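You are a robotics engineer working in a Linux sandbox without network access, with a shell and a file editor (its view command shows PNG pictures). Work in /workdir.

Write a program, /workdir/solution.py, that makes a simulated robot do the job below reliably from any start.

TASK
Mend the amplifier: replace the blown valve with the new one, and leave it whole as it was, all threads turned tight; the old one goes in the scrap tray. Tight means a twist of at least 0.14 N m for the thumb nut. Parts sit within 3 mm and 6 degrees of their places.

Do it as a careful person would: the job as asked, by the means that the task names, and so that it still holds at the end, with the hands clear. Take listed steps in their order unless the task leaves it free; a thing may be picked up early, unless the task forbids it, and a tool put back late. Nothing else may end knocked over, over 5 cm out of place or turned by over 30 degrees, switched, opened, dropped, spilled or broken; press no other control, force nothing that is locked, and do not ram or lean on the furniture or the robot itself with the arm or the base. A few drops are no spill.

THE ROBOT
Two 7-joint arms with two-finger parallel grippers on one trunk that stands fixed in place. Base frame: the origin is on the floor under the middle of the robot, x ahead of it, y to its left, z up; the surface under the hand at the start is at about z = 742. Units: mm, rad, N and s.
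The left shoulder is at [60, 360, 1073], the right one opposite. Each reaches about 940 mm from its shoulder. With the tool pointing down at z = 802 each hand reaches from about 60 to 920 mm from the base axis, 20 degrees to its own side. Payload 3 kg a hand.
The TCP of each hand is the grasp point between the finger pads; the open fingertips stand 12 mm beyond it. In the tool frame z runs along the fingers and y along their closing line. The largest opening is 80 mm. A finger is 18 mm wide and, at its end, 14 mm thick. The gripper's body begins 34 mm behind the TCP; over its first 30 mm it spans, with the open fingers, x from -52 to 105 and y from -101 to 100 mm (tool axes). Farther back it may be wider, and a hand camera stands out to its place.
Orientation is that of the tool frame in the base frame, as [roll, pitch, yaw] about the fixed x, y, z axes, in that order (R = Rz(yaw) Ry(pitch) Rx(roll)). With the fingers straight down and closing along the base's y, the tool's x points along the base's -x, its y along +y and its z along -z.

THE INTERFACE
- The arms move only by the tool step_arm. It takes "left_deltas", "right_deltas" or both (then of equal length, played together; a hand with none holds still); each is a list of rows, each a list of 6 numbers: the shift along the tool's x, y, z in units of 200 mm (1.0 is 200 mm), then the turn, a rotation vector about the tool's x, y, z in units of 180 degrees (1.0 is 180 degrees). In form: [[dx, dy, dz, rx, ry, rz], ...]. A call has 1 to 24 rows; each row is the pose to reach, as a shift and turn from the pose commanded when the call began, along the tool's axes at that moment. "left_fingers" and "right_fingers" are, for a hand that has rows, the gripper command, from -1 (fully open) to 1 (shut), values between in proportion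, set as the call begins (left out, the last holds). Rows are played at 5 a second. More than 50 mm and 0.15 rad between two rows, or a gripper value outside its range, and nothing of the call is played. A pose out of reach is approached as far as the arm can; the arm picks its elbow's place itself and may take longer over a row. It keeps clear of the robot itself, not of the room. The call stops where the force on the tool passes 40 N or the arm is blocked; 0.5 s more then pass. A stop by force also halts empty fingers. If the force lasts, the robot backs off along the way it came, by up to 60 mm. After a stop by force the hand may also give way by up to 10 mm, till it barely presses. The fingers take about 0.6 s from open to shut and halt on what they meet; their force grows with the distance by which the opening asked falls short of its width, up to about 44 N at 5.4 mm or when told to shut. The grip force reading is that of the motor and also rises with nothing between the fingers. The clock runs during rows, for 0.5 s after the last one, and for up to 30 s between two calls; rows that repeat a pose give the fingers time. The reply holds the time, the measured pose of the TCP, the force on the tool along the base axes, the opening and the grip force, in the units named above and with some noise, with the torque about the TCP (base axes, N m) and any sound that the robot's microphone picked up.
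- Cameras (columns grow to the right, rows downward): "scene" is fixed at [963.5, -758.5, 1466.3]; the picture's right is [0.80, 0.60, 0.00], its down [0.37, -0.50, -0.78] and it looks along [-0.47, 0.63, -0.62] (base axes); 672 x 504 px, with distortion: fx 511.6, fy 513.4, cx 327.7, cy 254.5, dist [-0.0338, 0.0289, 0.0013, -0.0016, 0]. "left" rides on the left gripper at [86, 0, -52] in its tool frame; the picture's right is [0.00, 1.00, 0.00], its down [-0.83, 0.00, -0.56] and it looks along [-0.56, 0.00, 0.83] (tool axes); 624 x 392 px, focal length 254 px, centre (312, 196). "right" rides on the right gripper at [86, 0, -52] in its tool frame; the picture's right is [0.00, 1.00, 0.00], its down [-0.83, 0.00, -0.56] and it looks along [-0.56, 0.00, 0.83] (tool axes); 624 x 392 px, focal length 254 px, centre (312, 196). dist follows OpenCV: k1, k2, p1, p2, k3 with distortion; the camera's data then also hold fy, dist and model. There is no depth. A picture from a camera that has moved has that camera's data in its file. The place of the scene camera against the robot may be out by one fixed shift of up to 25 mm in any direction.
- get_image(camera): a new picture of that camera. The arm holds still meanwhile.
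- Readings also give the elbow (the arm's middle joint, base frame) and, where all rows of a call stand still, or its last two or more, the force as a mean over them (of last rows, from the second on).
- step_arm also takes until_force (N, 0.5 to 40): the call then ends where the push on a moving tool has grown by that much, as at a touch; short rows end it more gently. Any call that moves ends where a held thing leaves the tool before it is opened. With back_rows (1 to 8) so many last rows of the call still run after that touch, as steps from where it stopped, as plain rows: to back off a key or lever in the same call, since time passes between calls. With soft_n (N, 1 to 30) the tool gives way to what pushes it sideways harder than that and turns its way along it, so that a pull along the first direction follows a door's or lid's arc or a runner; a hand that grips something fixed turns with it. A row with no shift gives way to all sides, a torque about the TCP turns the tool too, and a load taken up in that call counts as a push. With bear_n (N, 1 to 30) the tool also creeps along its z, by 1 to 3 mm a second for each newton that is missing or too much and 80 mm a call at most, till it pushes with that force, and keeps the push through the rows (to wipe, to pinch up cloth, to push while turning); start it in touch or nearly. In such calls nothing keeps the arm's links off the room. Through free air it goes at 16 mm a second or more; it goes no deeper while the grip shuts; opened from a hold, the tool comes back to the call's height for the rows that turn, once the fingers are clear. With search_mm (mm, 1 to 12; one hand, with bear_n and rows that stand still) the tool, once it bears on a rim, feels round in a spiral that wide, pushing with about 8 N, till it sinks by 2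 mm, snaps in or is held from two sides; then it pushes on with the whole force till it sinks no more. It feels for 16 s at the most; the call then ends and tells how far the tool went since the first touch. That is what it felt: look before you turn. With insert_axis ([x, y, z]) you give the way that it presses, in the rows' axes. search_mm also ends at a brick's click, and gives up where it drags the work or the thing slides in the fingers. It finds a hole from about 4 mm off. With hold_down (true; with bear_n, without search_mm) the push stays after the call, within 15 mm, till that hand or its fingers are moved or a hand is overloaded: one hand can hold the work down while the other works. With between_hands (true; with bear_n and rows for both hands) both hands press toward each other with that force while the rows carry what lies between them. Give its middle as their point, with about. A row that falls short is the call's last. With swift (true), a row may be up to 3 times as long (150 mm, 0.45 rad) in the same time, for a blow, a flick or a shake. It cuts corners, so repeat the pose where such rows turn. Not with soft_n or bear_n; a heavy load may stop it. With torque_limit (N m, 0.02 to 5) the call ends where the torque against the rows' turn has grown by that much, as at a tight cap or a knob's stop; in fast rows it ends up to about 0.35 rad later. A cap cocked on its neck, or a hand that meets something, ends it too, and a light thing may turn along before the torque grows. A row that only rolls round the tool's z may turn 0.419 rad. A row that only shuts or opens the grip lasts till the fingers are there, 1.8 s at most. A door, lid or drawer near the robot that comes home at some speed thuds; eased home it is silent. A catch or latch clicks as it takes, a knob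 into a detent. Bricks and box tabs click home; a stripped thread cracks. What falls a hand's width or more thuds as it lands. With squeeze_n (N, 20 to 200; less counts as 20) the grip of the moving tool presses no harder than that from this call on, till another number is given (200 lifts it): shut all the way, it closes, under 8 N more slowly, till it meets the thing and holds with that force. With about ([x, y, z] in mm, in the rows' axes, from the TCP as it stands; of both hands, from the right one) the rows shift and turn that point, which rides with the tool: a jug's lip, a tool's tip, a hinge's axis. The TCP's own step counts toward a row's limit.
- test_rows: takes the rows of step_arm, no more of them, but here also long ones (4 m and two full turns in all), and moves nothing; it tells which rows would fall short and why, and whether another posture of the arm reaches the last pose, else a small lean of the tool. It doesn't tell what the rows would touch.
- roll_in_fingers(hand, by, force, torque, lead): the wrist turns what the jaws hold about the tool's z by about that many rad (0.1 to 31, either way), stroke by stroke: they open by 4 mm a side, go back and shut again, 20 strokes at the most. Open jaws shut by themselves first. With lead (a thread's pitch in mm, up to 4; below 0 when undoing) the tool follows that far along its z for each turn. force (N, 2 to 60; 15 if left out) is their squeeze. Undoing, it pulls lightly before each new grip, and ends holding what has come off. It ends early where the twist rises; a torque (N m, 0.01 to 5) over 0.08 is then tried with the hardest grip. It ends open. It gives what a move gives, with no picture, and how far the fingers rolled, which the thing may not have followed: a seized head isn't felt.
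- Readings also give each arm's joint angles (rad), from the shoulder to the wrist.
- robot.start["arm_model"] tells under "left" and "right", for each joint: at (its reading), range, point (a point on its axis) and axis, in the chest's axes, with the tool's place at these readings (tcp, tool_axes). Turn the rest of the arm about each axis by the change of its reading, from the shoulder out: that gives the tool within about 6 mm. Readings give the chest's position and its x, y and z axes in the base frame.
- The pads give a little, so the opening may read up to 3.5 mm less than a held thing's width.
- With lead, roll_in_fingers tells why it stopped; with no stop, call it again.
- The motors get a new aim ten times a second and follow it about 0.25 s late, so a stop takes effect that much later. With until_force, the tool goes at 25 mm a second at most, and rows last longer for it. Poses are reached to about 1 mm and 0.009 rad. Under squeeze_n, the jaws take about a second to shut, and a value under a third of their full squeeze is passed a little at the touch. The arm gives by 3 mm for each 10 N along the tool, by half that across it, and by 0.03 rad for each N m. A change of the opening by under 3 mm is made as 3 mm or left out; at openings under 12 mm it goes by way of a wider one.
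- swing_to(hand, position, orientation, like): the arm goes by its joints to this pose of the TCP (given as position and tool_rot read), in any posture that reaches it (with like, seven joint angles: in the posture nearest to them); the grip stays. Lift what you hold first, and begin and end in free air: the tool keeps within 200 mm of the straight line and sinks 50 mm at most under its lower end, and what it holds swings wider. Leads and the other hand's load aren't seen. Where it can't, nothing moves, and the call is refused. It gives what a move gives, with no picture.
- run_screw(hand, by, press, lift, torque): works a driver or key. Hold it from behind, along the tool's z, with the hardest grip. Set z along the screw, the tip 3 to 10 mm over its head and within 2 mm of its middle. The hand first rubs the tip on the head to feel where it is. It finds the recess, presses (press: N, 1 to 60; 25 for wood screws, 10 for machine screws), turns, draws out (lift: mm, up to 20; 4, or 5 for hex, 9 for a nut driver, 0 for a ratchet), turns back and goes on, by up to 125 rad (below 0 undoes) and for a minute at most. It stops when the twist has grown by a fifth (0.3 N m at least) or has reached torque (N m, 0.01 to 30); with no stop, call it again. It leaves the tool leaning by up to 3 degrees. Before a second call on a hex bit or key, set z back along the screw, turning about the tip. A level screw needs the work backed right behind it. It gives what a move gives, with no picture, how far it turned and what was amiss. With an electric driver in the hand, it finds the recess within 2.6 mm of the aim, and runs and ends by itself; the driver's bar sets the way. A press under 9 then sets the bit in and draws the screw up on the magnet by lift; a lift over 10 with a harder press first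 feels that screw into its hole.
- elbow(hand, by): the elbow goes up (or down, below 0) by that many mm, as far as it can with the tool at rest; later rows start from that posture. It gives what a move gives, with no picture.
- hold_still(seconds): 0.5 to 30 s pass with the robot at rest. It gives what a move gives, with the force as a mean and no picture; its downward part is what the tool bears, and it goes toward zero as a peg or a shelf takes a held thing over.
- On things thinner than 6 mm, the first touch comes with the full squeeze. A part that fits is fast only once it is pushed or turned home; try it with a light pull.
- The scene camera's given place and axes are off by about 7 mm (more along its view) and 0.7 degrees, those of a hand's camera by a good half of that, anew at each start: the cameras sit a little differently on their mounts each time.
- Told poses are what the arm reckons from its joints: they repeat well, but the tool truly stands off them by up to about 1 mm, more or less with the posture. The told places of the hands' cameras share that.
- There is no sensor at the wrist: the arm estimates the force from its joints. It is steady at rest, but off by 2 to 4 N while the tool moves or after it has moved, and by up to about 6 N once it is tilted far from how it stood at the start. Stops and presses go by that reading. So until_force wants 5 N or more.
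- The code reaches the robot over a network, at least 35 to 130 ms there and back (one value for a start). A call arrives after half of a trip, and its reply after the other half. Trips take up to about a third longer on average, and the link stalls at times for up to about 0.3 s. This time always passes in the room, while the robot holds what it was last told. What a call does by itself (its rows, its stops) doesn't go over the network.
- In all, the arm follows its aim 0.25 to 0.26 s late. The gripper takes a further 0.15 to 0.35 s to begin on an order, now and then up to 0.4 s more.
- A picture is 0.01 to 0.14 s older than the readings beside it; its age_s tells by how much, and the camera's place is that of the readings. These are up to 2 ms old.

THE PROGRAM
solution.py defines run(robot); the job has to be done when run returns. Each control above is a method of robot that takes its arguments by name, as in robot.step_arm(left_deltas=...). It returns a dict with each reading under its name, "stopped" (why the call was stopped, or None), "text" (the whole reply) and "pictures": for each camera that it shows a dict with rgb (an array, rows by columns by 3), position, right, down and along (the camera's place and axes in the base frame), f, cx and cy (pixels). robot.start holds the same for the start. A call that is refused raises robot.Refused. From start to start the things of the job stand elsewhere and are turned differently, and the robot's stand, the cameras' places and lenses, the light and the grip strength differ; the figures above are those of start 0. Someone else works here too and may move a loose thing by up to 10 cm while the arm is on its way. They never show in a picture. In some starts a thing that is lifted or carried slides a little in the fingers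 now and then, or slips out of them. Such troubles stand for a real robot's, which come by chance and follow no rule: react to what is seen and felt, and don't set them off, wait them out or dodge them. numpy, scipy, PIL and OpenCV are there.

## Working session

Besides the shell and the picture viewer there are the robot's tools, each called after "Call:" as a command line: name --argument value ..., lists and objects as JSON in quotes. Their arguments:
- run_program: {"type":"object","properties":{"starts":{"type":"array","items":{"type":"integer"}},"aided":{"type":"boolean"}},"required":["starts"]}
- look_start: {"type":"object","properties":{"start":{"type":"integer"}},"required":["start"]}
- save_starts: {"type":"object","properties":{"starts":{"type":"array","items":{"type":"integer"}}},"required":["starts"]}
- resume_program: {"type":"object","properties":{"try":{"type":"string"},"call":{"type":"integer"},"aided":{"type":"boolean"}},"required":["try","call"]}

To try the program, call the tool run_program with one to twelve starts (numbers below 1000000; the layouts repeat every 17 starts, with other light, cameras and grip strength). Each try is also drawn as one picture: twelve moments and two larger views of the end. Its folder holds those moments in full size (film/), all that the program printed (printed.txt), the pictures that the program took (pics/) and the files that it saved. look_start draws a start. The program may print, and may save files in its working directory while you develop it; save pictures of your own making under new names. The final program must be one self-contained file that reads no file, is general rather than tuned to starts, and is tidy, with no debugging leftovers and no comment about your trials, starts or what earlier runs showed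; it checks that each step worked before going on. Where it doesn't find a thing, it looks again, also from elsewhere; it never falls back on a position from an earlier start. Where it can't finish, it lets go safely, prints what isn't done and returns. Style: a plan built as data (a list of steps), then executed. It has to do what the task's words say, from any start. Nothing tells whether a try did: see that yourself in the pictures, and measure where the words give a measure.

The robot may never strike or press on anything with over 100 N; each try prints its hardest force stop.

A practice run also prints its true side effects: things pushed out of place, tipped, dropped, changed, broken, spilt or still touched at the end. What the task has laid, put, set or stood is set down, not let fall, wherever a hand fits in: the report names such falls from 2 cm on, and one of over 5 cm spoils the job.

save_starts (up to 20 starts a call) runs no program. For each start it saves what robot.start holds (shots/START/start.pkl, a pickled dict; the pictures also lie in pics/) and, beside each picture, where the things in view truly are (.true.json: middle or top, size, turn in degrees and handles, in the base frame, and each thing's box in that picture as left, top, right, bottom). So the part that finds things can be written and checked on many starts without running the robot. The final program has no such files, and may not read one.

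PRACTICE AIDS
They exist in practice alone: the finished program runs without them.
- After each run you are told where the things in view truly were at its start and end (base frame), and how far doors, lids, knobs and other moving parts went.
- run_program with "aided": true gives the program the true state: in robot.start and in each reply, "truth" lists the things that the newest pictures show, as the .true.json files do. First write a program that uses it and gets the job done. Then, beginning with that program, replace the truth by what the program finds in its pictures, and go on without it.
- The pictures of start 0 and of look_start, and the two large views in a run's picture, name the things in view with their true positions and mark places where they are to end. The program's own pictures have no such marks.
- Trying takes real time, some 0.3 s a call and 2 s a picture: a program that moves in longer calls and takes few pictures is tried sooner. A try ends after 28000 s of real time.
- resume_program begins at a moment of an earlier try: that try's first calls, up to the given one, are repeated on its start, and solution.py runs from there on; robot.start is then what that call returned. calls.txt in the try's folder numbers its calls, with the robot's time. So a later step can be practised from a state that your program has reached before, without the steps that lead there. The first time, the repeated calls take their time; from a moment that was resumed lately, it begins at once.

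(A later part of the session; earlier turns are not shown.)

```bash
cd /workdir && sed -n 203,258p src/b_see.py; cat src/c_arm.py
```

```text
    edges = (([near, 44, tip], [near, back - 1.5, tip], Z), ([near, back, tip - 3], [near, back, root + 3], Y),
             ([near - 3, back, root], [far + 3, back, root], Y), ([far, back - 1.5, root], [far, 44, root], -X))
    rows = []
    for side in (1, -1):
        for edge in edges:
            a, b, outward = np.array(edge) * [1, side, 1]
            rows += [(a + (b - a) * t, unit(b - a), outward) for t in np.linspace(0, 1, 6)]
    return np.moveaxis(np.array(rows), 1, 0)


def fit_pads(mount):
    """The fix of a hand's camera, from a picture of the open fingers that gives its place in the tool frame."""
    view, (points, along, outward) = View(mount, np.zeros(6)), pad_edges()
    middle = view.pixel(points)
    tangent = view.pixel(points + along) - middle
    across = tangent[:, ::-1] * [1, -1] / norm(tangent)[:, None]
    across *= np.sign(((view.pixel(points + outward) - middle) * across).sum(1))[:, None]
    shift, image = np.zeros(3), np.log(view.light + 8)
    for span, step, gap in ((16, 1.0, 2.5), (1, 0.25, 1.5)):
        line = np.arange(-span, span + step / 2, step)
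        shifts = shift + np.stack(np.meshgrid(line, line, line), -1).reshape(-1, 3)
        pixels, side = view.pixel(points[::2] - (shifts @ view.axes.T)[:, None]), across[::2] * gap
        shift = shifts[np.clip(read(image, pixels + side) - read(image, pixels - side), -0.3, 0.6).mean(1).argmax()]
    pixels, steps = view.pixel(points - view.axes @ shift), np.arange(-3.5, 3.6, 0.25)
    profile = read(view.light, pixels[:, None] + steps[:, None] * across[:, None])
    rise, clear = np.maximum(np.diff(profile), 0) ** 2, profile[:, -1] > profile[:, 0] * 1.3
    edges = pixels + across * (rise @ (steps[1:] - 0.125) / (rise.sum(1) + 1e-9))[:, None]

    def misfit(fix):
        off = ((Camera(mount, fix).pixel(points) - edges) * across).sum(1)
        return np.r_[off * clear / 1.2, fix / [4, 4, 4, 0.006, 0.006, 0.006]]

    return least_squares(misfit, np.r_[shift, 0, 0, 0], loss="soft_l1", x_scale="jac").x


def find_amp(view):
    """The amplifier's rough place, from its brass posts, grey deck, dark transformers and key mark; or None."""
    cell, margin, centre, half = 3.0, 70, np.array([760.0, view.point[1], 0.0]), np.array([240.0, 450.0])

    def layer(image, z):
        return view.sample(image, grid(level(centre, z), half + margin * cell, cell))

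    posts = np.mean([layer(view.brass, z) for z in (820, 835, 850, 865)], 0)
    posts -= cv2.blur(posts, (13, 13))
    clues = [(posts, 2.0, [(POST, 0), (-POST, 0)]),
             (layer(view.grey, DECK), 1.0, [(x, -56) for x in (-50, -10, 30, 72)] + [(72, -20), (-30, -30)]),
             (layer(view.dark, 845), 0.5, [(-150, 25), (-150, -35)]),
             (layer(view.grey, DECK), -0.5, [(105, -50), (105, 0), (105, 40)])]
    found = []
    for yaw in np.radians(np.arange(-180, 1, 3)):
        total = 0
        for image, weight, spots in clues:
            for spot in spots:
                i, j = margin + np.round(turn(Z * yaw)[:2, :2] @ spot / cell).astype(int)
                total = total + weight / len(spots) * image[i:i - 2 * margin, j:j - 2 * margin]
        cells = np.unravel_index(total.argmax(), total.shape)
# ---------------------------------------------------------------------------------------------------- the arms

CLEAR = 1000.0  # at this height of the TCP, whatever it carries passes over the amplifier
NUT_CLEAR = 925.0  # and at this one, a thumb nut
LEAFLETS = 700.0  # beyond this x, tall things stand beside the amplifier
MEETING = np.array([500.0, 0.0, 1030.0])  # where a part's middle is when it changes hands


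class Arm:
    """One arm with its gripper and camera. point and axes are the pose that it was last told to take."""

    def __init__(self, robot, name):
        start, model = robot.start, robot.start["arm_model"][name]
        self.robot, self.name, self.side = robot, name, 1 if name == "left" else -1
        self.reply = start
        self.point, self.axes = self.measured()
        self.shoulder = np.array(start["chest position"]) + np.array(model["point"][1]) @ np.array(start["chest axes"])
        self.roll_range = model["range"][6]
        self.held = self.grip = None  # the part that it carries, and how
        self.gain = 1.0
        self.fix = fit_pads(self.in_tool_frame(start["pictures"][name]))

    def reading(self, name):
        return self.reply[f"{self.name}_{name}"]

    def measured(self):
        axes = Rotation.from_euler("xyz", self.reading("tool_rot")).as_matrix()
        return np.array(self.reading("position"), float), axes

    def yaw(self):
        return bearing(self.axes[:, 1]) - math.pi / 2

    def points_down(self):
        return self.axes[2, 2] < -0.4

    def elbow_aside(self):
        """How far the elbow has wandered from above the arm's line. With a load it is left as it is."""
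        return 0.0 if self.held else abs(self.reading("joint angles")[2])

    def heard(self, sound):
        return any("heard" in line and sound in line for line in self.reply["text"].splitlines())

    def in_tool_frame(self, picture):
        point, axes = self.measured()
        turned = {key: np.asarray(picture[key]) @ axes for key in ("right", "down", "along")}
        return dict(picture, position=(picture["position"] - point) @ axes, **turned)

    def look(self):
        self.rest()
        return View(self.robot.get_image(camera=self.name)["pictures"][self.name], self.fix, self.gain)

    def rest(self, seconds=0.6):
        self.reply = self.robot.hold_still(seconds=seconds)
        self.check_hold()

    # -- what the arm can reach

    def azimuth(self, point):
        return bearing(point - self.shoulder)

    def reaches(self, point, axes, margin=4.0):
        """Whether the wrist, 207 mm behind the TCP and 88 mm aside, comes within the arm's length of the shoulder."""
        way = self.shoulder - point + 207 * axes[:, 2]
        along = way @ axes[:, 2]
        return math.hypot(along, norm(way - along * axes[:, 2]) - 88) <= 719.4 - margin

    def drawn_in(self, point, axes, margin=4.0):
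        while not self.reaches(point, axes, margin):
            point = point - heading(self.azimuth(point))
        return point

    def roll_room(self, point, yaw):
        """How far the last joint is from its nearer stop with the fingers down at this yaw."""
        low, high = self.roll_range
        return (high - low) / 2 - abs(wrap(self.side * (yaw - self.azimuth(point)) - (low + high) / 2))

    def can_take(self, point, axes):
        """Ask the robot whether the arm gets to this pose from where it is."""
        poses = self.line(point, axes, 40.0)
        rows = self.rows(poses[::-math.ceil(len(poses) / 12)][::-1])
        return "every row is in reach" in self.robot.test_rows(**{f"{self.name}_deltas": rows})["text"]

    # -- moves

    def rows(self, poses):
        return [np.r_[(point - self.point) @ self.axes / 200, turn_of(self.axes.T @ axes) / math.pi].tolist()
                for point, axes in poses]

    def play(self, poses, opening=None, **options):
        """Go through the poses. Gives True if a push or a twist that was asked for ended the move."""
        if opening is not None:
            options[f"{self.name}_fingers"] = 1 - opening / 40
        for first in range(0, len(poses), 24):
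            batch = poses[first:first + 24]
            self.reply = self.robot.step_arm(**{f"{self.name}_deltas": self.rows(batch)}, **options)
            stopped = self.reply["stopped"]
            if stopped and "row's line" in stopped:
                point, axes = batch[min(int(re.search(r"row (\d+)", stopped).group(1)), len(batch)) - 1]
                way = point - self.point
                share = np.clip((self.measured()[0] - self.point) @ way / max(way @ way, 1e-9), 0, 1)
                self.point, self.axes = self.point + way * share, self.axes @ turn(turn_of(self.axes.T @ axes) * share)
            else:
                self.point, self.axes = self.measured() if stopped else batch[-1]
            self.check_hold(stopped or "")
            if stopped and options.keys() & {"until_force", "torque_limit"}:
                return True
            if stopped:
                raise Trouble(f"the {self.name} hand was {stopped}")
        return False

    def check_hold(self, stopped=""):
        if self.held and (self.reading("grip_width") < self.grip.width - 6 or "left the tool" in stopped):
            part = self.leave(LOST)
            raise Trouble(f"the {part.kind.name} slipped out of the {self.name} hand")

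    def line(self, point, axes, pace):
        """The poses on a straight way, pace mm apart, rolling the way that the last joint allows."""
        normal = np.cross(self.axes[:, 2], axes[:, 2])
        tilt = unit(normal) * math.atan2(norm(normal), self.axes[:, 2] @ axes[:, 2])
        roll = turn_of((turn(tilt) @ self.axes).T @ axes)[2]
        if abs(roll) > 0.5:
            swing = self.azimuth(point) - self.azimuth(self.point)
            joint = self.reading("joint angles")[6] - self.side * (roll + swing)
            roll += self.side * math.tau * round((joint - np.mean(self.roll_range)) / math.tau)
        only_rolls = norm(point - self.point) < 1 and norm(tilt) < 1e-3
        count = math.ceil(max(1e-6, norm(point - self.point) / pace,
                              math.hypot(norm(tilt), roll) / (0.33 if only_rolls else 0.13)))
        return [(self.point + (point - self.point) * t, turn(tilt * t) @ self.axes @ turn(Z * roll * t))
                for t in np.arange(1, count + 1) / count]

    def move(self, point, axes=None, pace=40.0, **options):
        return self.play(self.line(point, self.axes if axes is None else axes, pace), **options)

    def shift(self, way, pace=10.0, **options):
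        return self.move(self.point + way, pace=pace, **options)

    def feel(self, way, forces=(8.0, 10.0)):
        """Shift slowly. Gives whether something pushes back with each of the forces: a single reading may err."""
        goal = self.point + way
        return all(self.move(goal, pace=max(2.0, norm(goal - self.point) / 24), until_force=force) for force in forces)

    def lower(self, z):
        """Go straight down till something bears the tool, at most a little past z. Gives how far above z it ends."""
        for force in (6.0, 8.0):
            self.feel(Z * (z - 7 - self.point[2]), [force])
            above = self.measured()[0][2] - z
            if above < 3:
                break
        return above

    def rise(self, z, pace=12.0):
        """Go straight up as far as the arm's length allows, and inwards from there."""
        if z > self.point[2] + 0.5:
            heights = np.linspace(self.point[2], z, math.ceil((z - self.point[2]) / pace) + 2)[1:]
            self.play([(self.drawn_in(level(self.point, height), self.axes, 1.0), self.axes) for height in heights])

    def settle(self, point, axes=None, pace=25.0):
        """Go to point, in free air, and take out what the arm misses it by, as it does after it has given way."""
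        self.move(point, axes, pace)
        for _ in range(3):
            self.rest()
            reached = self.measured()[0]
            if norm(point - reached) > 12:
                return
            self.point = reached
            if norm((point - reached) * FLAT) < 0.35:
                return
            self.move(point, pace=10.0)

    def travel(self, point, axes, high=CLEAR):
        """Rise to high, cross the bench and come down. A small turn on the spot is made at once."""
        pace = 30.0 if self.held else 45.0
        if norm((point - self.point) * FLAT) > 15 or norm(turn_of(self.axes.T @ axes)) > 0.3:
            self.rise(high, pace)
            start, end = self.point, self.drawn_in(level(point, max(high, point[2])), axes)
            if abs(start[1] - end[1]) > 150:
                for stop in (start, end):
                    if stop[0] > LEAFLETS + 30:
                        self.move(stop - X * (stop[0] - LEAFLETS), pace=pace)
            self.move(end, axes, pace)
        if norm(point - self.point) + norm(self.axes - axes).max() > 1e-3:
            self.move(point, axes, pace)

    def withdraw(self):
        """Go to the arm's own side, high up and out of the other arm's way."""
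        home = np.array([380.0, 470.0 * self.side, 1100.0])
        if self.points_down():
            self.travel(home, down(0.0))
        else:
            self.move(home, down(0.0))
        if self.elbow_aside() > 0.4:
            self.reply = self.robot.swing_to(hand=self.name, position=home.tolist(), orientation=[math.pi, 0, math.pi],
                                             like=[0, -0.7, 0, 2.6, 0, 1.2, -0.3])

    # -- the gripper

    def open(self, opening):
        self.play([(self.point, self.axes)], opening)

    def shut(self, width, force):
        """Shut the fingers. Gives whether they hold something of about this width."""
        self.play([(self.point, self.axes)], 0, squeeze_n=force)
        return width - 3.5 < self.reading("grip_width") < span(width) + 1.5

    def hold(self, part, grip):
        """From now on each move checks that the part is still in the fingers."""
        self.held, self.grip, part.state = part, grip, HELD

    def take(self, part, grip):
        if not self.shut(grip.width, GENTLE if part.kind is NUT else FIRM):
            raise Trouble(f"the {self.name} hand missed the {part.kind.name}")
        self.hold(part, grip)

    def leave(self, state):
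        """Note that the part is no longer carried, and where it is. Gives the part."""
        part, self.held = self.held, None
        part.state, part.place = state, self.grip.place(*self.measured())
        return part

    def release(self, state, spare=10):
        self.leave(state)
        self.open(span(self.grip.width) + spare)

    def back_off(self):
        """Get clear after a trouble, the way that the fingers went in."""
        if not self.held:
            self.open(min(max(self.reading("grip_width") + 14, 40), 80))
        if self.points_down():
            self.rise(min(self.point[2] + 100, CLEAR))
        elif not self.held and norm(self.point - MEETING) < 75:
            self.shift(-70 * self.axes[:, 2], 20.0)
```

```bash
cd /workdir && cat src/d_grips.py src/e_work.py
```

```text
# ---------------------------------------------------------------------------------------------------- grips

GENTLE, FIRM, HARDEST = 25, 30, 200
LEANS = np.radians([-42, 30])  # how far the hand can lean either way with its fingertips on the bench
PITCH, THREAD, TIGHT = 1.0, 6.0, 0.15
STROKES = np.radians([(0, 75), (8, 60), (12, 50), (16, 45), (20, 40), (24, 35)])  # lean, half of the stroke


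class Grip(namedtuple("Grip", "middle axis width")):
    """How a part lies in the fingers: its middle and the way to its top, in the tool frame."""

    def crosswise(self):
        return abs(self.axis[2]) < 0.7

    def end(self):
        """1 if the fingers are nearer to the part's top, -1 if to its foot."""
        return -np.sign(self.middle @ self.axis)

    def passable(self):
        """Whether the other end of a valve or of the cage stands out straight, for the other hand to take."""
        return abs(self.axis[2]) > 0.99 or (abs(self.axis[0]) > 0.99 and self.middle[0] < -15)

    def lean(self):
        """The lean of the hand at which the part is upright."""
        return math.atan2(-self.axis[0], -self.axis[2])

    def place(self, point, axes):
        axis = axes @ self.axis
        if abs(axis[2]) < 0.7:
            return Place(point + axes @ self.middle, bearing(axis), LYING)
        return Place(point + axes @ self.middle, bearing(axes[:, 1]))


def rod_width(kind, along):
    return CAGE_WIDTH if kind is CAGE else 2 * (BASE_RADIUS if along < 0 else GLASS_RADIUS)


def end_grip(kind, end=1, crosswise=False):
    """The usual grip on the top (1) or the foot (-1) of a valve or of the cage."""
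    if crosswise:
        return Grip(2 * Z - 19 * X, end * X, rod_width(kind, end))
    return Grip((37 if kind is CAGE else 27) * Z, -end * Z, rod_width(kind, end))


def nut_grip(lean):
    """The grip that has the grooves of the pads on the nut's axis, and the fingertips just above its foot."""
    axis = Z @ down(0.0, lean)
    return Grip(7 * Z - 2 * axis, axis, NUT_WIDTH)


def span(width):
    """The most that a part may measure between the fingers: a nut that is taken by its faces may lie askew."""
    return max(width, NUT_WIDTH)


def nut_holds(place, lean):
    """Ways to take a nut, as (point, axes, width, cost). A nut that has fallen over is righted by leaning the hand."""
    leans = [lean, *LEANS, *np.radians([-30, -15, 0, 15])]
    for more, lean, roll in itertools.product(np.radians(range(0, 360, 15)), leans, (0, -0.17, 0.17)):
        axes = down(place.yaw + more, lean) @ turn(X * roll)
        axis, point = place.axis() @ axes, place.point - 7 * axes[:, 2]
        if abs(axis[1]) > 0.2:
            yield point, axes, NUT_HEIGHT, 16 + 10 * abs(axis[1] * axis[0]) + 60 * abs(roll)
        else:
            upright = Grip(None, axis, NUT_WIDTH).lean()
            left_over = abs(upright - np.clip(upright, *LEANS))
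            yield point + 2 * place.axis(), axes, NUT_WIDTH, 10 * left_over + 150 * abs(roll)


def rod_holds(kind, place):
    """Ways to take a valve or the cage, as (point, axes, width, cost): from the top if it stands, else crosswise."""
    axis = place.axis()
    if place.tilt == UPRIGHT:
        grip = end_grip(kind)
        for side, cost in ((-1, 0.0), (1, 20.0)):
            yield place.point + Z * grip.middle[2], down(place.yaw + side * math.pi / 2), grip.width, cost
        return
    options = ([-30], [1], [0]) if kind is CAGE else ([-28, -24, -19, -12, 8, 19, 24, 29], [1, -1], [0, -0.45, 0.45])
    for along, facing, lean, roll in itertools.product(*options, np.radians(range(-24, 25, 6))):
        ahead = -np.sign(along) * facing * axis
        axes = turn(axis * roll) @ down(bearing(ahead), math.asin(ahead[2]) + lean)
        yield (place.point + axis * along - 2 * axes[:, 2], axes, rod_width(kind, along),
               abs(abs(along) - 19) / 10 + 5 * abs(lean) + 6 * abs(roll))


def fingertips(opening):
    """Points on the ends of the open fingers, in the tool frame."""
    return np.array([[x, side * (opening / 2 + y), z] for x in (-9, 0, 9) for y, z in ((1, 12), (7, 12), (14, 12))
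                     for side in (1, -1)])


# Points on the outside of the gripper's body, of its camera and of the wrist, in the tool frame.
HAND = np.array([[x, y, z] for x, z in ((-27, -35), (0, -35), (27, -35), (-33, -95), (33, -95))
                 for y in np.linspace(-102, 102, 13)]
                + [[x, y, z] for x, z in ((-53, -44), (-53, -90), (75, -44), (106, -60)) for y in (-22, 0, 22)]
                + [radius * heading(k * math.pi / 6) + z * Z for radius, z in ((90, -125), (55, -200))
                   for k in range(12)])


def rest_pose(kind, grip, spot):
    """The pose, at the yaw of spot, in which the part or the fingertips touch the surface at spot."""
    lying = kind is not NUT and grip.crosswise()
    axes = down(spot.yaw, np.clip(wrap(2 * grip.lean() - math.pi) / 2 if lying else grip.lean(), *LEANS))
    point = spot.point + Z * half_sizes(kind, LYING if lying else UPRIGHT)[2] - axes @ grip.middle
    return level(point, max(point[2], spot.point[2] - (fingertips(0) @ axes[2]).min())), axes


class Thread:
    """The strokes that turn the nut on one post. The hand leans where the post is too far away to stand over it."""

    def __init__(self, arm, top):
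        self.arm, self.top, self.yaw = arm, top, arm.azimuth(top)
        for self.lean, self.half in STROKES:
            if all(arm.reaches(*self.pose(side * self.half, NUT_TOP + 20 - top[2])) for side in (1, -1)):
                return
        raise Trouble("a thumb nut is out of reach")

    def pose(self, angle, above=0.0):
        axes = down(self.yaw + angle, self.lean)
        return self.top + Z * (above - NUT_HEIGHT / 2) - axes @ nut_grip(self.lean).middle, axes

    def sweep(self, way, rise=0.0, **options):
        """Swing the hand to an end of the stroke; way is 1 for anticlockwise. Gives whether a twist stopped it."""
        start = wrap(self.arm.yaw() - self.yaw)
        swing = way * self.half - start
        shares = np.linspace(0, 1, math.ceil(abs(swing) / (0.14 if self.lean or options else 0.33)) + 1)
        stopped = self.arm.play([self.pose(start + swing * t, rise * t) for t in shares], **options)
        self.top = self.top + Z * rise
        return stopped

    def shut(self, force):
        if not self.arm.shut(NUT_WIDTH, force):
            raise Trouble("the fingers missed the thumb nut")
        self.centre()

    def centre(self):
        """Follow the nut where it pulls the hand aside, so that the strokes do not shove the amplifier."""
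        pulled, across = self.arm.measured()[0] - self.arm.point, self.arm.axes[:, 1]
        self.top = self.top + 0.4 * across * (pulled @ across)

    def stroke(self, way):
        """One stroke with the nut in the fingers, following the pitch. Gives its angle."""
        top = np.clip(self.top[2] + way * PITCH * self.half / math.pi, NUT_TOP, NUT_TOP + 2 * THREAD)
        self.sweep(way, top - self.top[2])
        self.centre()
        return 2 * self.half

    def go_back(self, way):
        """Let go of the nut and get ready for the next stroke."""
        self.arm.open(34)
        self.sweep(-way)

    def is_free(self):
        """Pull lightly: a nut that is off its thread comes along."""
        arm, aim, before = self.arm, self.arm.point, self.arm.measured()[0][2]
        arm.play([(level(aim, before + 3.5), arm.axes)] * 2)
        free = arm.measured()[0][2] - before > 0.8
        if not free:
            arm.move(aim)
        return free
# ---------------------------------------------------------------------------------------------------- loose parts

class Part:
    """A loose thing. place is where its middle was last seen, left or lost; fitted, its blocks on the amplifier."""

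    def __init__(self, kind, state=LOST, fitted=()):
        self.kind, self.state, self.fitted = kind, state, fitted
        self.place = None

    def block(self):
        half = half_sizes(self.kind, self.place.tilt)
        return Block(self.place(Z * half[2]), self.place.yaw, half[:2])


class Nut(Part):
    """The thumb nut of one post; turns is how far it is from tight."""

    def __init__(self, post):
        super().__init__(NUT, FITTED, [(post + Z * NUT_TOP, NUT.half[:2])])
        self.post, self.turns = post, 0.0


Hold = namedtuple("Hold", "cost arm point axes grip")


class Workplace:
    """What is known of the bench, and the ways to find, take, hand over and put down any loose part on it."""

    def __init__(self, robot):
        self.left, self.right = Arm(robot, "left"), Arm(robot, "right")
        self.arm = None  # the arm that works at the amplifier
        self.bench = self.amp = None
        self.parts = []
        self.bad_holds, self.bad_spots = [], []

    def partner(self, arm):
        return self.right if arm is self.left else self.left

    def holder(self):
        return next((arm for arm in (self.left, self.right) if arm.held), None)

    def use(self, arm):
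        """Make room for arm, and have it point down."""
        self.partner(arm).withdraw()
        if not arm.points_down():
            arm.move(*self.meeting_pose(arm, end_grip(NEW_VALVE)))
            arm.move(level(MEETING + Y * arm.side * 100, 1080), down(0.0))
        elif arm.elbow_aside() > 1.2:
            arm.withdraw()
        return arm

    # -- room

    def blocks(self):
        """All that is known to stand on the bench, the amplifier's chassis first."""
        fitted = [block for part in self.parts if part.state == FITTED for block in part.fitted]
        return self.amp.blocks(AMP_BLOCKS + fitted) + [part.block() for part in self.parts if part.state == RESTING]

    def floor(self, points, margin=0.0):
        """The height of the bench, or of what is known to stand on it, at these points."""
        tops = [np.where(block.depth(points) > -margin, block.point[2], 0) for block in self.blocks()]
        return np.max(tops + [self.bench.height(points)], 0)

    def is_clear(self, points, margin):
        return np.all((points[..., 2] > self.floor(points, margin)) & self.bench.before_leaflets(points))

    def doubts(self, points, views):
        """How many of the points the views do not show to be in free air."""
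        return np.sum(~self.bench.empty(points, views) & (self.floor(points) == self.bench.height(points)))

    # -- finding a part

    def arm_for(self, point):
        return min((self.left, self.right), key=lambda arm: norm(point - arm.shoulder) - 80 * (arm is self.arm))

    def view_of(self, point, aside, heights, arm=None):
        """A picture of point from the first of these heights at which the hand has room."""
        arm = self.use(arm or self.arm_for(point))
        axes = down(arm.azimuth(point) + aside)
        for z in (z for z in heights if z > point[2] + 60):
            stand = level(point + axes[:, 0] * (0.6 * (z + 52 - point[2]) - 86), z)
            stand = arm.drawn_in(np.maximum(stand, [280, -800, 0]), axes)
            if self.is_clear(stand + np.r_[HAND, fingertips(40)] @ axes.T - 20 * Z, 20):
                break
        arm.travel(stand, axes)
        return arm.look()

    def sightings(self, view, kind):
        """Places in a view where such a part may be, with their scores."""
        view, cell = copy.deepcopy(view), 3.0
        for block in self.blocks()[kind is not CAGE:]:
            view.blank(kind.material, block.corners(4))
        height = half_sizes(kind, kind.stances[0][0])[2]
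        points = grid(level(view.point + view.axes[:, 2] * 250, MAT + height), 480, cell)
        seen = view.shows(kind.material, points) * self.bench.before_leaflets(points) * (points[..., 0] > 270)
        found = []
        for peak in peaks(seen.astype(np.float32), min(kind.room * 0.6, 40) / cell, 8):
            ray = np.array([view.slide(points[peak], z) for z in np.arange(NUT_TOP + height, TABLE, -2)])
            point = ray[np.argmax(ray[:, 2] <= self.floor(ray) + height)]
            found.append(fit_part([view], kind, point, self.floor(point)))
        return [(place, score) for place, score in found if score > 0.45]

    def guesses(self, part, arm):
        """Where a lost part may be, round its last place and then further off. Spots that were bare count more."""
        last = level((part.place or self.bench.mat).point, TABLE)
        rest = sorted(([x, y, TABLE] for x in (430, 680) for y in range(-600, 601, 300)), key=lambda p: norm(p - last))
        for group in [[(last, aside) for aside in (0.0, -1.2, 1.2)]] + [[(np.array(point), 0.0)] for point in rest]:
            views = [self.view_of(point, aside, [1080], arm) for point, aside in group]
            found = [(place, score + 0.25 * self.bench.was_bare(place))
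                     for view in views for place, score in self.sightings(view, part.kind)]
            yield from (place for place, _ in sorted(found, key=lambda fit: -fit[1])[:4])

    def examine(self, part, guess, raised, arm=None, kind=None):
        """Look at a place from three sides. If the part is there, note how it rests and give the views."""
        kind, floor = kind or part.kind, self.floor(guess.point)
        top = level(guess.point, floor + 2 * half_sizes(kind, guess.tilt)[2])
        views = [self.view_of(top, aside, [880, 930, CLEAR, 1060], arm) for aside in (-1.2, 0.0, 1.2)]
        place, score = fit_loose(views, kind, top, floor, raised)
        if score < 0.7:
            return None
        if kind is CAGE and place.tilt == UPRIGHT:  # of its two like ends, keep to the one that was known
            place = Place(place.point, part.place.yaw + wrap(2 * (place.yaw - part.place.yaw)) / 2)
        elif kind not in (NUT, CAGE) and place.tilt == LYING:
            place = self.bench.lay(place)
        part.place = place
        return views

    def find(self, part, arm=None):
        """Find a part, where it was left or else anywhere on the bench. Gives close views of it."""
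        left_there, part.state, tried = part.state == RESTING, LOST, []
        views = self.examine(part, part.place, [0], arm) if left_there else None
        guesses = self.guesses(part, arm)
        while not views:
            guess = next((guess for guess in guesses if all(guess.apart(point) > 15 for point in tried)), None)
            if guess is None:
                raise Trouble(f"I cannot find the {part.kind.name}")
            tried.append(guess.point)
            views = self.examine(part, guess, [0] if self.bench.was_bare(guess) else [0, 4, 8, 14, 22], arm)
        return views

    # -- taking a part

    def rate(self, part, hold, views, suits):
        """The arms that can take a hold without meeting anything known, each with what speaks against it."""
        point, axes, width, cost = hold
        tips, place = fingertips(span(width) + 16) @ axes.T, part.place
        support = place.point[2] - half_sizes(part.kind, place.tilt)[2]
        lift = max(0.0, (np.maximum(self.floor(point + tips, 2), support) + 1.5 - (point + tips)[:, 2]).max())
        point = point + Z * lift
        outline = point + np.r_[tips, HAND @ axes.T]
        if lift > min(place.point[2] - support + 1, 12) or not self.is_clear(np.r_[outline, outline - 25 * axes[:, 2]], 2):
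            return
        grip = Grip((place.point - point) @ axes, place.axis() @ axes, width)
        cost += 0.3 * lift + self.doubts(point + tips - 5 * axes[:, 2], views)
        cost += 0.5 * self.doubts(outline[len(tips):], views + self.bench.views)
        cost += sum(8 * math.exp(-norm(point - bad.point) / 20 - norm(axes - bad.axes).max()) for bad in self.bad_holds)
        for arm in (self.left, self.right):
            yaw = bearing(axes[:, 1]) - math.pi / 2
            if arm.reaches(point, axes) and arm.roll_room(point, yaw) > 0.1:
                strain = norm(point - arm.shoulder) / 400 + 0.3 * abs(wrap(yaw - arm.azimuth(point)))
                yield Hold(cost + strain + 8 * (not suits(arm, grip)), arm, point, axes, grip)

    def pick(self, part, holds, views, suits):
        """Take the part up by the hold that suits best and leaves the hand the most room."""
        rated = sorted((rated for hold in holds for rated in self.rate(part, hold, views, suits)), key=lambda h: h.cost)
        hold = next((hold for hold in rated[:40] if self.use(hold.arm).can_take(hold.point, hold.axes)), None)
        if hold is None:
            raise Trouble(f"the hand has no room beside the {part.kind.name}")
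        self.bad_holds.append(hold)
        self.grasp(hold.arm, part, hold.point, hold.axes, hold.grip)
        self.bad_holds.pop()
        hold.arm.rise(hold.point[2] + 30, 6.0)

    def grasp(self, arm, part, point, axes, grip):
        """Come down on a part by feel, and shut the fingers on it."""
        arm.open(span(grip.width) + 16)
        near = point - 25 * axes[:, 2]
        arm.travel(arm.drawn_in(level(near, max(near[2] + 20, TALLEST + 20)), axes, 1.0), axes)
        if not arm.feel(near - arm.point):
            arm.settle(near)
            arm.feel(25 * axes[:, 2])
        if norm(arm.measured()[0] - point) > 5:
            raise Trouble(f"the fingers met something on their way to the {part.kind.name}")
        arm.take(part, grip)

    def fetch(self, part, take_up, suits):
        """Get the part into a grip that suits. Where it lies badly for that, move it to a bare spot first."""
        for _ in range(8):
            if not self.holder():
                take_up()
            if suits(self.holder(), self.holder().grip):
                return
            self.put_aside()
        raise Trouble(f"I cannot get a good grip on the {part.kind.name}")

    # -- putting a part down

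    def has_room(self, arm, spot):
        """Whether the hand and the part have room where the part rests on spot."""
        kind, grip = arm.held.kind, arm.grip
        point, axes = rest_pose(kind, grip, spot)
        place = grip.place(point, axes)
        x, y, z = half_sizes(kind, place.tilt)
        outline = np.r_[point + np.r_[fingertips(span(grip.width) + 16) - 5 * Z, HAND] @ axes.T,
                        place(list(itertools.product((-x - 8, x + 8), (-y - 8, 0, y + 8), [z / 2])))]
        return (arm.roll_room(point, spot.yaw) > 0.25 and arm.reaches(point, axes) and self.is_clear(outline, 10)
                and self.doubts(outline, self.bench.views) == 0)

    def parking(self, arm, near):
        """A bare spot for what arm holds, near this place and away from the other parts; its yaw is the hand's."""
        kind, points = arm.held.kind, self.bench.points[::3, ::3]
        even, bare = (room[::3, ::3] - kind.room for room in self.bench.room())
        bare = np.min([bare] + [-block.depth(points) - kind.room for block in self.amp.blocks(AMP_BLOCKS)], 0)
        cost = near.apart(points) + 8 * np.maximum(15 - even, 0) + 4 * np.maximum(40 - bare, 0)
        usable = (even >= 0) & (bare >= 12) & (points[..., 0] > 300) & (points[..., 0] < LEAFLETS - 30)
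        for user in (arm, self.arm if kind in (NUT, CAGE) else arm):
            usable &= (norm((points - user.shoulder) * FLAT) < 770) & (points[..., 1] * user.side > -200)
        for spot in self.bad_spots:
            usable &= spot.apart(points) > 2 * kind.room
        for other in self.parts:
            if other.state == RESTING:
                gap, kinds = other.place.apart(points) - kind.room - other.kind.room, (kind, other.kind)
                wanted = 230 if CAGE in kinds and NUT not in kinds else 50  # the cage stands in the hand's way
                usable &= gap > 20
                cost += 3 * np.maximum(wanted - gap, 0) + 10 * np.maximum(wanted / 2 - gap, 0)
        asides = [0, -30, 30, -60, 60, -90, 90] if kind in (NUT, CAGE) else [-90, 90]  # a valve is left with both ends free
        for point in points[usable][np.argsort(cost[usable])]:
            for aside in np.radians(asides):
                spot = Place(level(point, self.bench.height(point)), arm.azimuth(point) + aside)
                if self.has_room(arm, spot):
                    return spot
        raise Trouble(f"I see no bare spot for the {kind.name}")

    def set_down(self, arm, spot, high=CLEAR):
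        point, axes = rest_pose(arm.held.kind, arm.grip, spot)
        arm.travel(point + Z * 32, axes, high)
        if arm.lower(point[2]) > 9:
            self.bad_spots.append(spot)
            raise Trouble(f"the {arm.held.kind.name} met something before it was down")
        arm.release(RESTING)
        arm.rise(point[2] + 60)

    def put_aside(self, high=CLEAR):
        """Put what is held on a bare spot nearby: the cage standing, a valve lying."""
        arm = self.holder()
        if arm.held.kind is not NUT and arm.grip.crosswise() == (arm.held.kind is CAGE):
            arm = self.hand_over(not arm.grip.crosswise())
        self.set_down(self.use(arm), self.parking(arm, Place(arm.point)), high)

    # -- handing a part over

    def meeting_pose(self, arm, grip, roll=0.0, back=0.0):
        """The pose that has the part at the meeting place, its free end towards the other arm; or back mm short."""
        if grip.crosswise():
            axes = down(-arm.side * math.pi / 2)
        else:
            axes = np.array([-X, -Z * arm.side, -Y * arm.side]).T @ turn(Z * roll)
        return MEETING - axes @ (grip.middle + Z * back), axes

    def come_to_meeting(self, arm, grip, roll=0.0, back=0.0):
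        point, axes = self.meeting_pose(arm, grip, roll, back)
        aside = level(MEETING + Y * arm.side * 220, max(point[2], 1060))
        straight = self.meeting_pose(arm, end_grip(NEW_VALVE))[1]
        if arm.points_down() and not (grip.crosswise() and norm((arm.point - point) * FLAT) < 10):
            arm.travel(aside, axes if grip.crosswise() else down(0.0))
            arm.move(aside, axes if grip.crosswise() else straight)
        elif grip.crosswise() and not arm.points_down():
            for turned in (straight, down(0.0), axes):
                arm.move(aside, turned)
        if grip.crosswise():
            arm.move(level(point, aside[2]))
        arm.settle(point, axes, 40.0)

    def hand_over(self, crosswise=False, giver_roll=0.0, taker_roll=0.0):
        """The other hand takes the free end of the valve or of the cage. Gives that arm."""
        giver = self.holder()
        part, taker = giver.held, self.partner(giver)
        grip = end_grip(part.kind, -giver.grip.end(), crosswise)
        self.come_to_meeting(giver, giver.grip, giver_roll)
        taker.open(min(grip.width + 24, 62))
        self.come_to_meeting(taker, grip, taker_roll, 70.0)
        giver.rest()
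        if taker.feel(70 * taker.axes[:, 2]):
            raise Trouble(f"the fingers met the {part.kind.name} on their way round it")
        taker.take(part, grip)
        giver.release(HELD, 18)
        giver.shift(-70 * giver.axes[:, 2], 20.0)
        return taker

    def bring_to(self, arm, crosswise):
        """Hand the valve over till arm has it this way."""
        while not (arm.held and arm.grip.crosswise() == crosswise):
            self.hand_over(crosswise and not arm.held)
```

```bash
cd /workdir && cat src/f_job.py
```

```text
# ---------------------------------------------------------------------------------------------------- the job

NEAR, FAR = 0, 1
ALL_TURNS = THREAD / PITCH * math.tau
NUT_TRIES = [(0, 0), (0, 0), (2, 0), (-2, 0), (0, 2), (0, -2)]
SOCKET_TRIES = [(0, 0), (2.5, 0), (-2.5, 0), (0, 2), (0, -2), (5, 0), (-5, 0)]
CAGE_TRIES = sorted(itertools.product((0, 1.5, -1.5, 3, -3), (0, 1.5, -1.5), (0, 0.02, -0.02)),
                    key=lambda shift: math.hypot(shift[0], abs(shift[1]) + POST * abs(shift[2])))[:21]


class Job(Workplace):
    """The steps of the repair. Each of them can be taken again after a trouble."""

    def __init__(self, robot):
        super().__init__(robot)
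        self.cage, self.tray = Part(CAGE, FITTED, CAGE_BLOCKS), Part(TRAY)
        self.old, self.new = Part(OLD_VALVE, FITTED, VALVE_BLOCKS), Part(NEW_VALVE, LOST, VALVE_BLOCKS)
        self.nuts = self.landmarks = None
        self.cage_home = None  # the hand's first pose on the cage, in the amplifier's frame
        self.key_error = 0.0

    # -- the bench and the amplifier

    def survey(self):
        views = []
        for arm, spots in ((self.right, [(400, -400), (400, -600)]), (self.left, [(380, 470), (450, 100), (640, 130)])):
            for x, y in spots:
                arm.move(np.array([x, y, 1100.0]), down(0.0), 45.0)
                view = arm.look()
                arm.gain = arm.gain * view.balance()
                views.append(View(view.data, arm.fix, arm.gain))
        self.amp = find_amp(views[-1]) or self.search_amp(self.left)
        self.bench = Bench(views, self.amp.blocks(AMP_BLOCKS)[0])
        ends = [self.amp(X * side * POST) for side in (1, -1)]
        self.arm = min((self.left, self.right), key=lambda arm: max(norm((end - arm.shoulder) * FLAT) for end in ends))
        posts = sorted((X * POST, -X * POST), key=lambda post: norm(self.amp(post) - self.arm.shoulder))
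        self.nuts = [Nut(post) for post in posts]
        self.parts = [self.cage, self.tray, self.old, self.new, *self.nuts]
        for part in (self.tray, self.new):
            found = [(place, score) for view in views[:2] for place, score in self.sightings(view, part.kind)
                     if score > 0.6 and self.bench.mat.depth(place.point) > -30]
            if found:
                part.state, part.place = RESTING, best(found)[0]

    def search_amp(self, arm):
        for x, y in ((670, 100), (640, 280), (640, -80), (500, 100)):
            arm.travel(np.array([x, y * arm.side, 1060.0]), down(0.0))
            amp = find_amp(arm.look())
            if amp:
                return amp
        raise Trouble("I cannot find the amplifier")

    def look_at_amp(self):
        """A picture from above the socket with the camera at the front."""
        arm, axes = self.use(self.arm), down(self.amp.yaw + math.pi / 2)
        arm.travel(arm.drawn_in(self.amp(Z * CLEAR), axes), axes)
        return arm.look()

    def measure_amp(self):
        """Measure the amplifier's place and that of the hand's camera together."""
        arm = self.arm
        arm.open(80)
        first = self.look_at_amp()
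        self.amp = find_amp(first) or self.search_amp(arm)
        sightings = []
        for aside in (0.0, -0.7, 0.7):
            axes = down(self.amp.yaw + math.pi / 2 + aside)
            arm.move(arm.drawn_in(self.amp(Z * 940) + axes[:, 0] * 35, axes), axes)
            view = arm.look()
            sightings.append((view.data, amp_sightings(view, self.amp)))
        if sum(len(pairs) for _, pairs in sightings) < 22:
            raise Trouble("I cannot make out the cage")
        self.amp, fix, misfit = fit_amp(sightings, self.amp, arm.fix)
        if misfit > 1.5:
            raise Trouble("the pictures of the amplifier do not agree")
        arm.fix = fix
        self.landmarks = Landmarks(self.look_at_amp(), self.amp)
        before = self.landmarks.follow(View(first.data, fix, arm.gain), self.amp)
        if before is None or norm(before.point - self.amp.point) > 2.5:
            raise Trouble("the amplifier moved while I measured it")

    def track_amp(self):
        """Find out where the amplifier stands now: it creeps while it is worked on, and somebody may move it."""
        for _ in range(4):
            view = self.look_at_amp()
            amp = self.landmarks.follow(view, self.amp)
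            near = amp is not None and norm(amp.point - self.amp.point) < 4
            self.amp = amp or find_amp(view) or self.search_amp(self.arm)
            if near:
                return view
        raise Trouble("I have lost sight of the amplifier")

    # -- the thumb nuts

    def thread(self, nut):
        """The thread of the nut's post, with the nut at the height that its turns so far give it."""
        return Thread(self.arm, self.amp(nut.post + Z * (NUT_TOP + THREAD * min(nut.turns / ALL_TURNS, 1))))

    def gate(self, nut):
        """The point before its post by which a nut comes and goes, so that it is not carried over the amplifier."""
        return self.amp(nut.post + [0, -100, NUT_CLEAR])

    def nut_on_post(self, nut):
        """Track the amplifier. Gives the top of the nut if it shows upright on its post."""
        view = self.track_amp()
        top, score = fit_nut(view, self.thread(nut).top, 12)
        return top if score > 0.85 and top.tilt == UPRIGHT else None

    def reach_nut(self, nut, way):
        """Bring the open fingers round the nut on its post, ready for a stroke."""
        arm = self.arm
        arm.open(34)
        seen, thread = self.nut_on_post(nut), self.thread(nut)
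        arm.travel(*thread.pose(-way * thread.half, 25))
        arm.settle(arm.point)
        if arm.feel(-Z * 25):
            raise Trouble("the fingers met something beside the thumb nut")
        if not seen and not arm.shut(NUT_WIDTH, GENTLE):
            nut.state, nut.place, nut.turns = LOST, Place(thread.top), ALL_TURNS
            raise Trouble("the thumb nut is not on its post")
        return thread

    def unscrew_nut(self, index):
        nut = self.nuts[index]
        if nut.state != FITTED:
            return
        thread = self.reach_nut(nut, 1)
        while nut.turns < 2 * ALL_TURNS:
            thread.shut(HARDEST if nut.turns < math.pi else GENTLE)
            nut.turns += thread.stroke(1)
            if nut.turns > 0.65 * ALL_TURNS and thread.is_free():
                self.arm.hold(nut, nut_grip(thread.lean))
                nut.turns = ALL_TURNS
                return
            thread.go_back(1)
        raise Trouble("the thumb nut does not come off")

    def suits_nut(self, nut):
        wanted = nut_grip(self.thread(nut).lean)
        return lambda arm, grip: arm is self.arm and norm(grip.axis - wanted.axis) < 0.01

    def take_nut(self, nut):
        """Take up a loose nut, from the bench or, if it has fallen back there, from its post."""
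        top = self.nut_on_post(nut) if nut.state == LOST else None
        if top:
            thread = self.thread(nut)
            thread.top = thread.top if top.apart(thread.top) < 5 else top.point
            self.grasp(self.arm, nut, *thread.pose(0.0), nut_grip(thread.lean))
            self.arm.shift(Z * 4)
            return
        views = self.find(nut)
        self.pick(nut, nut_holds(nut.place, self.thread(nut).lean), views, self.suits_nut(nut))

    def at_post(self, nut):
        return self.arm.held is nut and Place(self.amp(nut.post)).apart(self.arm.point) < 20

    def park_nut(self, index):
        nut = self.nuts[index]
        if not self.holder():
            self.take_nut(nut)
        if self.at_post(nut):
            self.arm.shift(Z * 5)
            self.arm.move(self.gate(nut), pace=25.0)
        self.put_aside(NUT_CLEAR)

    def start_nut(self, index):
        """Set the nut on its post and turn it till a light pull no longer lifts it."""
        arm, nut = self.arm, self.nuts[index]
        self.track_amp()
        self.fetch(nut, lambda: self.take_nut(nut), self.suits_nut(nut))
        for x, y in NUT_TRIES:
            thread = self.thread(nut)
            thread.top = thread.top + [x, y, 0]
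            point, axes = thread.pose(thread.half, 8)
            arm.travel(level(point, NUT_CLEAR) if self.at_post(nut) else self.gate(nut), axes, NUT_CLEAR)
            arm.settle(point, pace=20.0)
            above = arm.lower(point[2] - 8)
            if abs(above) < 5:
                thread.top = thread.top + Z * (above - 1.2)
                turned = thread.stroke(-1)
                if not thread.is_free():
                    nut.turns = ALL_TURNS - turned
                    arm.release(FITTED, 12)
                    arm.rise(arm.point[2] + 25)
                    return
            arm.rise(NUT_CLEAR)
        self.park_nut(index)
        raise Trouble("the thumb nut does not take the thread")

    def tighten_nut(self, index):
        """Run the nut down. It is tight when it has stood the twist three times running, with the hardest grip."""
        nut, firm = self.nuts[index], 0
        if nut.state != FITTED:
            self.start_nut(index)
        thread = self.reach_nut(nut, -1)
        while nut.turns > 2 * thread.half:
            thread.shut(GENTLE)
            nut.turns -= thread.stroke(-1)
            thread.go_back(-1)
        for _ in range(15):
            thread.shut(HARDEST)
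            firm = firm + 1 if thread.sweep(-1, torque_limit=TIGHT) else 0
            thread.stroke(-1)
            thread.go_back(-1)
            if firm == 3:
                nut.turns = 0.0
                self.arm.rise(self.arm.point[2] + 25)
                return
        raise Trouble("the thumb nut does not get tight")

    # -- the cage

    def cage_in_hand(self):
        view, (point, _) = self.arm.look(), self.arm.measured()
        return fit_held_cage(view, Place(point + Z * (CAGE_HEIGHT / 2 - end_grip(CAGE).middle[2]), self.arm.yaw()))

    def suits_cage(self, arm, grip):
        return arm is self.arm and not grip.crosswise() and arm.points_down()

    def along_strap(self):
        """The better of the two yaws of the hand that have its camera over the cage's strap."""
        return max((self.amp.yaw, self.amp.yaw + math.pi), key=lambda yaw: self.arm.roll_room(self.amp.point, yaw))

    def stands_on_amp(self):
        view = self.track_amp()
        return self.cage.state == FITTED or find_dots(view, Place(self.amp(Z * CAGE_TOP), self.amp.yaw), 16)[1] > 0.6

    def take_cage(self):
        arm, grip = self.arm, end_grip(CAGE)
        if self.cage.state == RESTING or not self.stands_on_amp():
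            views = self.find(self.cage)
            self.pick(self.cage, rod_holds(CAGE, self.cage.place), views, self.suits_cage)
            return
        point, yaw = self.amp(Z * (CAGE_TOP - CAGE_HEIGHT / 2 + grip.middle[2])), self.along_strap()
        self.grasp(arm, self.cage, point, down(yaw), grip)
        if self.cage_home is None:
            above, _ = self.cage_in_hand()
            self.cage_home = Place(self.amp.local(arm.measured()[0] + Z * above), yaw - self.amp.yaw)
        arm.rise(point[2] + 15, 4.0)
        arm.rise(CLEAR)

    def park_cage(self):
        if not self.holder():
            self.take_cage()
        self.put_aside()

    def refit_cage(self):
        """Bring the cage back to the very pose that it was taken from, allowing for how it now lies in the fingers."""
        arm = self.arm
        self.track_amp()
        self.fetch(self.cage, self.take_cage, self.suits_cage)
        home = Place(self.amp(self.cage_home.point), self.amp.yaw + self.cage_home.yaw)
        arm.travel(arm.drawn_in(level(home.point, CLEAR), down(home.yaw)), down(home.yaw))
        slid, turned = self.cage_in_hand()
        arm.settle(arm.drawn_in(home(Z * (90 - slid)), arm.axes, 1.0), down(home.yaw - turned), 10.0)
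        for up in (60, 18):
            if arm.feel(arm.drawn_in(home(Z * (up - slid)), arm.axes, 1.0) - arm.point):
                raise Trouble("the cage caught on the valve")
        for along, across, more in CAGE_TRIES:
            arm.settle(home([along, across, 16 - slid]), down(home.yaw - turned + more), 8.0)
            arm.lower(home.point[2] - slid)
            slid, turned = self.cage_in_hand()
            if arm.measured()[0][2] + slid < home.point[2] + 2.5:
                arm.release(FITTED, 20)
                arm.rise(arm.point[2] + 40)
                return
            arm.shift(Z * 6)
        raise Trouble("the cage's strap does not go over the posts")

    # -- the valves

    def take_valve(self, valve, suits):
        """Pull a valve from the socket, or take it up from wherever it stands or lies."""
        arm, grip, views = self.arm, end_grip(valve.kind), None
        if valve.state == FITTED:
            self.track_amp()
            point = self.amp(Z * (SEATED + VALVE_LENGTH / 2 + grip.middle[2]))
            self.grasp(arm, valve, point, down(self.amp.yaw + math.pi / 2), grip)
            arm.rise(point[2] + 30, 3.0)
            arm.move(self.amp([0, -95, point[2] + 60]), pace=25.0)
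            return
        if valve.state == LOST and valve.place and self.amp.apart(valve.place.point) < 40:
            views = self.examine(valve, self.amp, [1.5, 7, 13], arm, valve.kind._replace(stances=[(UPRIGHT, 0)]))
        if views:
            valve.place = Place(valve.place.point, self.amp.yaw + math.pi)
        views = views or self.find(valve)
        self.pick(valve, rod_holds(valve.kind, valve.place), views, suits)

    def find_tray(self, arm=None):
        views = self.find(self.tray, arm)
        self.tray.state = RESTING
        return views

    def is_scrapped(self):
        """Look whether the blown valve, which no hand holds, lies in the scrap tray."""
        self.old.state = LOST
        views, tray = self.find_tray(), self.tray.place
        if np.median([view.shows("on_red", grid(tray.point, (52, 34), 3.0, tray.yaw)).mean() for view in views]) > 0.12:
            self.old.state, self.old.place = RESTING, Place(tray.point + 7 * Z, tray.yaw, LYING)
        return self.old.state == RESTING

    def scrap_valve(self):
        def suits(_, grip):
            return grip.passable()

        if self.old.state in (RESTING, LOST) and self.is_scrapped():
            return
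        self.fetch(self.old, lambda: self.take_valve(self.old, suits), suits)
        arm = self.right
        self.bring_to(arm, crosswise=True)
        self.find_tray(arm)
        tray = self.tray.place
        floor = level(tray.point, self.bench.height(grid(tray.point, 30, 30, tray.yaw)).max() + 3)

        def room(spot):
            point, axes = rest_pose(OLD_VALVE, arm.grip, spot)
            return min(arm.roll_room(point, spot.yaw), 0.5) + 0.3 * self.is_clear(point + HAND @ axes.T, 10)

        self.set_down(arm, max((Place(floor, tray.yaw + more) for more in (0, math.pi)), key=room))
        if not self.is_scrapped():
            raise Trouble("the blown valve does not lie in the scrap tray")

    def stripe_in(self, view):
        """The stripe of the valve in the amplifier's hand, with its roll from the camera's side; or None."""
        point, axes = self.arm.measured()
        stripe = Stripe(view, point + axes[:, 2] * (self.arm.grip.middle[2] + VALVE_LENGTH / 2), -axes[:, 2])
        stripe.roll = bearing(stripe.direction @ axes)
        return stripe if stripe.score > 0.45 else None

    def find_stripe(self):
        """Look for the stripe with the holding hand's camera, and else with the other's while the valve is rolled."""
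        arm, other = self.arm, self.partner(self.arm)
        stripe = self.stripe_in(arm.look())
        if stripe:
            return stripe
        self.come_to_meeting(arm, arm.grip)
        other.open(80)
        self.come_to_meeting(other, end_grip(NEW_VALVE, -1), back=70.0)
        other.shift(60 * other.axes[:, 2], 20.0)
        for roll in (2.1, -2.1, 1.05, -1.05, 0.0):
            arm.move(*self.meeting_pose(arm, arm.grip, roll))
            arm.rest()
            stripe = self.stripe_in(other.look())
            if stripe:
                other.shift(-60 * other.axes[:, 2], 20.0)
                return stripe
        raise Trouble("I cannot find the stripe on the new valve")

    def key_valve(self):
        """Take the valve afresh, with the other hand's help, till it sits right and its stripe faces the camera."""
        arm = self.arm
        for _ in range(3):
            stripe = self.find_stripe()
            if abs(stripe.along) > 5:
                arm.grip = arm.grip._replace(middle=arm.grip.middle - Z * stripe.along)
            if abs(stripe.roll) < 0.45 and abs(arm.grip.middle[2] - end_grip(NEW_VALVE).middle[2]) < 5:
                return
            self.hand_over(giver_roll=-stripe.roll / 2)
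            self.hand_over(taker_roll=stripe.roll / 2)
        raise Trouble("I cannot turn the new valve to its key")

    def plug_valve(self):
        arm = self.arm
        stripe = self.stripe_in(self.track_amp())
        if stripe is None:
            raise Trouble("I cannot find the stripe on the new valve")
        axes = down(self.amp.yaw + math.pi / 2 + stripe.roll - self.key_error)
        point = self.amp(Z * (SEATED + VALVE_LENGTH / 2 + arm.grip.middle[2])) - axes @ (stripe.offset @ arm.axes)
        inward = -heading(arm.azimuth(point))
        for x, y in SOCKET_TRIES:
            arm.settle(point + axes @ [x, y, 0] + Z * 24, axes)
            arm.feel(-Z * 30, [7.0])
            arm.feel(inward * 3 - Z * 30, [22.0])
            if arm.heard("snap"):
                arm.settle(level(point, arm.measured()[0][2]))
                arm.release(FITTED)
                return
            arm.shift(Z * 12)
        raise Trouble("the new valve does not go into the socket")

    def straighten_valve(self):
        """The socket lets the valve lean. Nudge it upright from four sides, without a grip that could drag it along."""
        arm, grip = self.arm, end_grip(NEW_VALVE)
        point = self.amp(Z * (SEATED + VALVE_LENGTH / 2 + grip.middle[2]))
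        arm.open(grip.width + 16)
        for yaw in (self.along_strap(), self.amp.yaw + math.pi / 2):
            arm.settle(point, down(yaw))
            arm.open(grip.width + 1.5)
            arm.open(grip.width + 16)
        arm.rise(point[2] + 40)

    def fit_valve(self):
        def suits(arm, grip):
            return grip.passable() and (arm is self.arm) == (grip.end() > 0)

        self.fetch(self.new, lambda: self.take_valve(self.new, suits), suits)
        self.bring_to(self.arm, crosswise=False)
        self.key_valve()
        self.plug_valve()
        self.straighten_valve()
        stripe = Stripe(self.arm.look(), self.amp(Z * SEATED), Z)
        off_key = wrap(bearing(stripe.direction) - self.amp.yaw + math.pi / 2)
        if stripe.score > 0.45 and (abs(off_key) > 0.08 or stripe.along > 6):
            self.key_error += np.clip(off_key / 2, -0.07, 0.07)
            raise Trouble("the new valve does not sit true in the socket")

    # -- getting clear

    def back_off(self):
        for arm in sorted((self.left, self.right), key=lambda arm: bool(arm.held)):
            arm.back_off()

    def clear_hands(self):
        if self.holder():
            self.put_aside()
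        for arm in (self.left, self.right):
            arm.withdraw()


Step = namedtuple("Step", "name action arguments", defaults=[()])
PLAN = [
    Step("look over the bench", Job.survey),
    Step("measure the amplifier", Job.measure_amp),
    Step("unscrew the far thumb nut", Job.unscrew_nut, [FAR]),
    Step("put the far thumb nut aside", Job.park_nut, [FAR]),
    Step("unscrew the near thumb nut", Job.unscrew_nut, [NEAR]),
    Step("put the near thumb nut aside", Job.park_nut, [NEAR]),
    Step("put the cage aside", Job.park_cage),
    Step("lay the blown valve in the scrap tray", Job.scrap_valve),
    Step("fit the new valve", Job.fit_valve),
    Step("put the cage back", Job.refit_cage),
    Step("start the near thumb nut", Job.start_nut, [NEAR]),
    Step("screw the near thumb nut tight", Job.tighten_nut, [NEAR]),
    Step("start the far thumb nut", Job.start_nut, [FAR]),
    Step("screw the far thumb nut tight", Job.tighten_nut, [FAR]),
    Step("take the hands clear", Job.clear_hands),
]
ATTEMPTS = 6


def carry_out(step, job, refused):
    """Take a step, and after a trouble take it again. Gives whether it worked."""
    for attempt in range(ATTEMPTS):
        try:
            if attempt:
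                job.back_off()
            step.action(job, *step.arguments)
            return True
        except (Trouble, refused) as trouble:
            print(f"Trouble while I tried to {step.name}: {trouble}.")
    return False


def run(robot):
    job = Job(robot)
    for done, step in enumerate(PLAN):
        if not carry_out(step, job, robot.Refused):
            for last in (Step("get clear", Job.back_off), Step("let go", Job.clear_hands)):
                carry_out(last, job, robot.Refused)
            print("Stopped. Not done: " + "; ".join(left.name for left in PLAN[done:]) + ".")
            return
    print("The amplifier is mended.")
```

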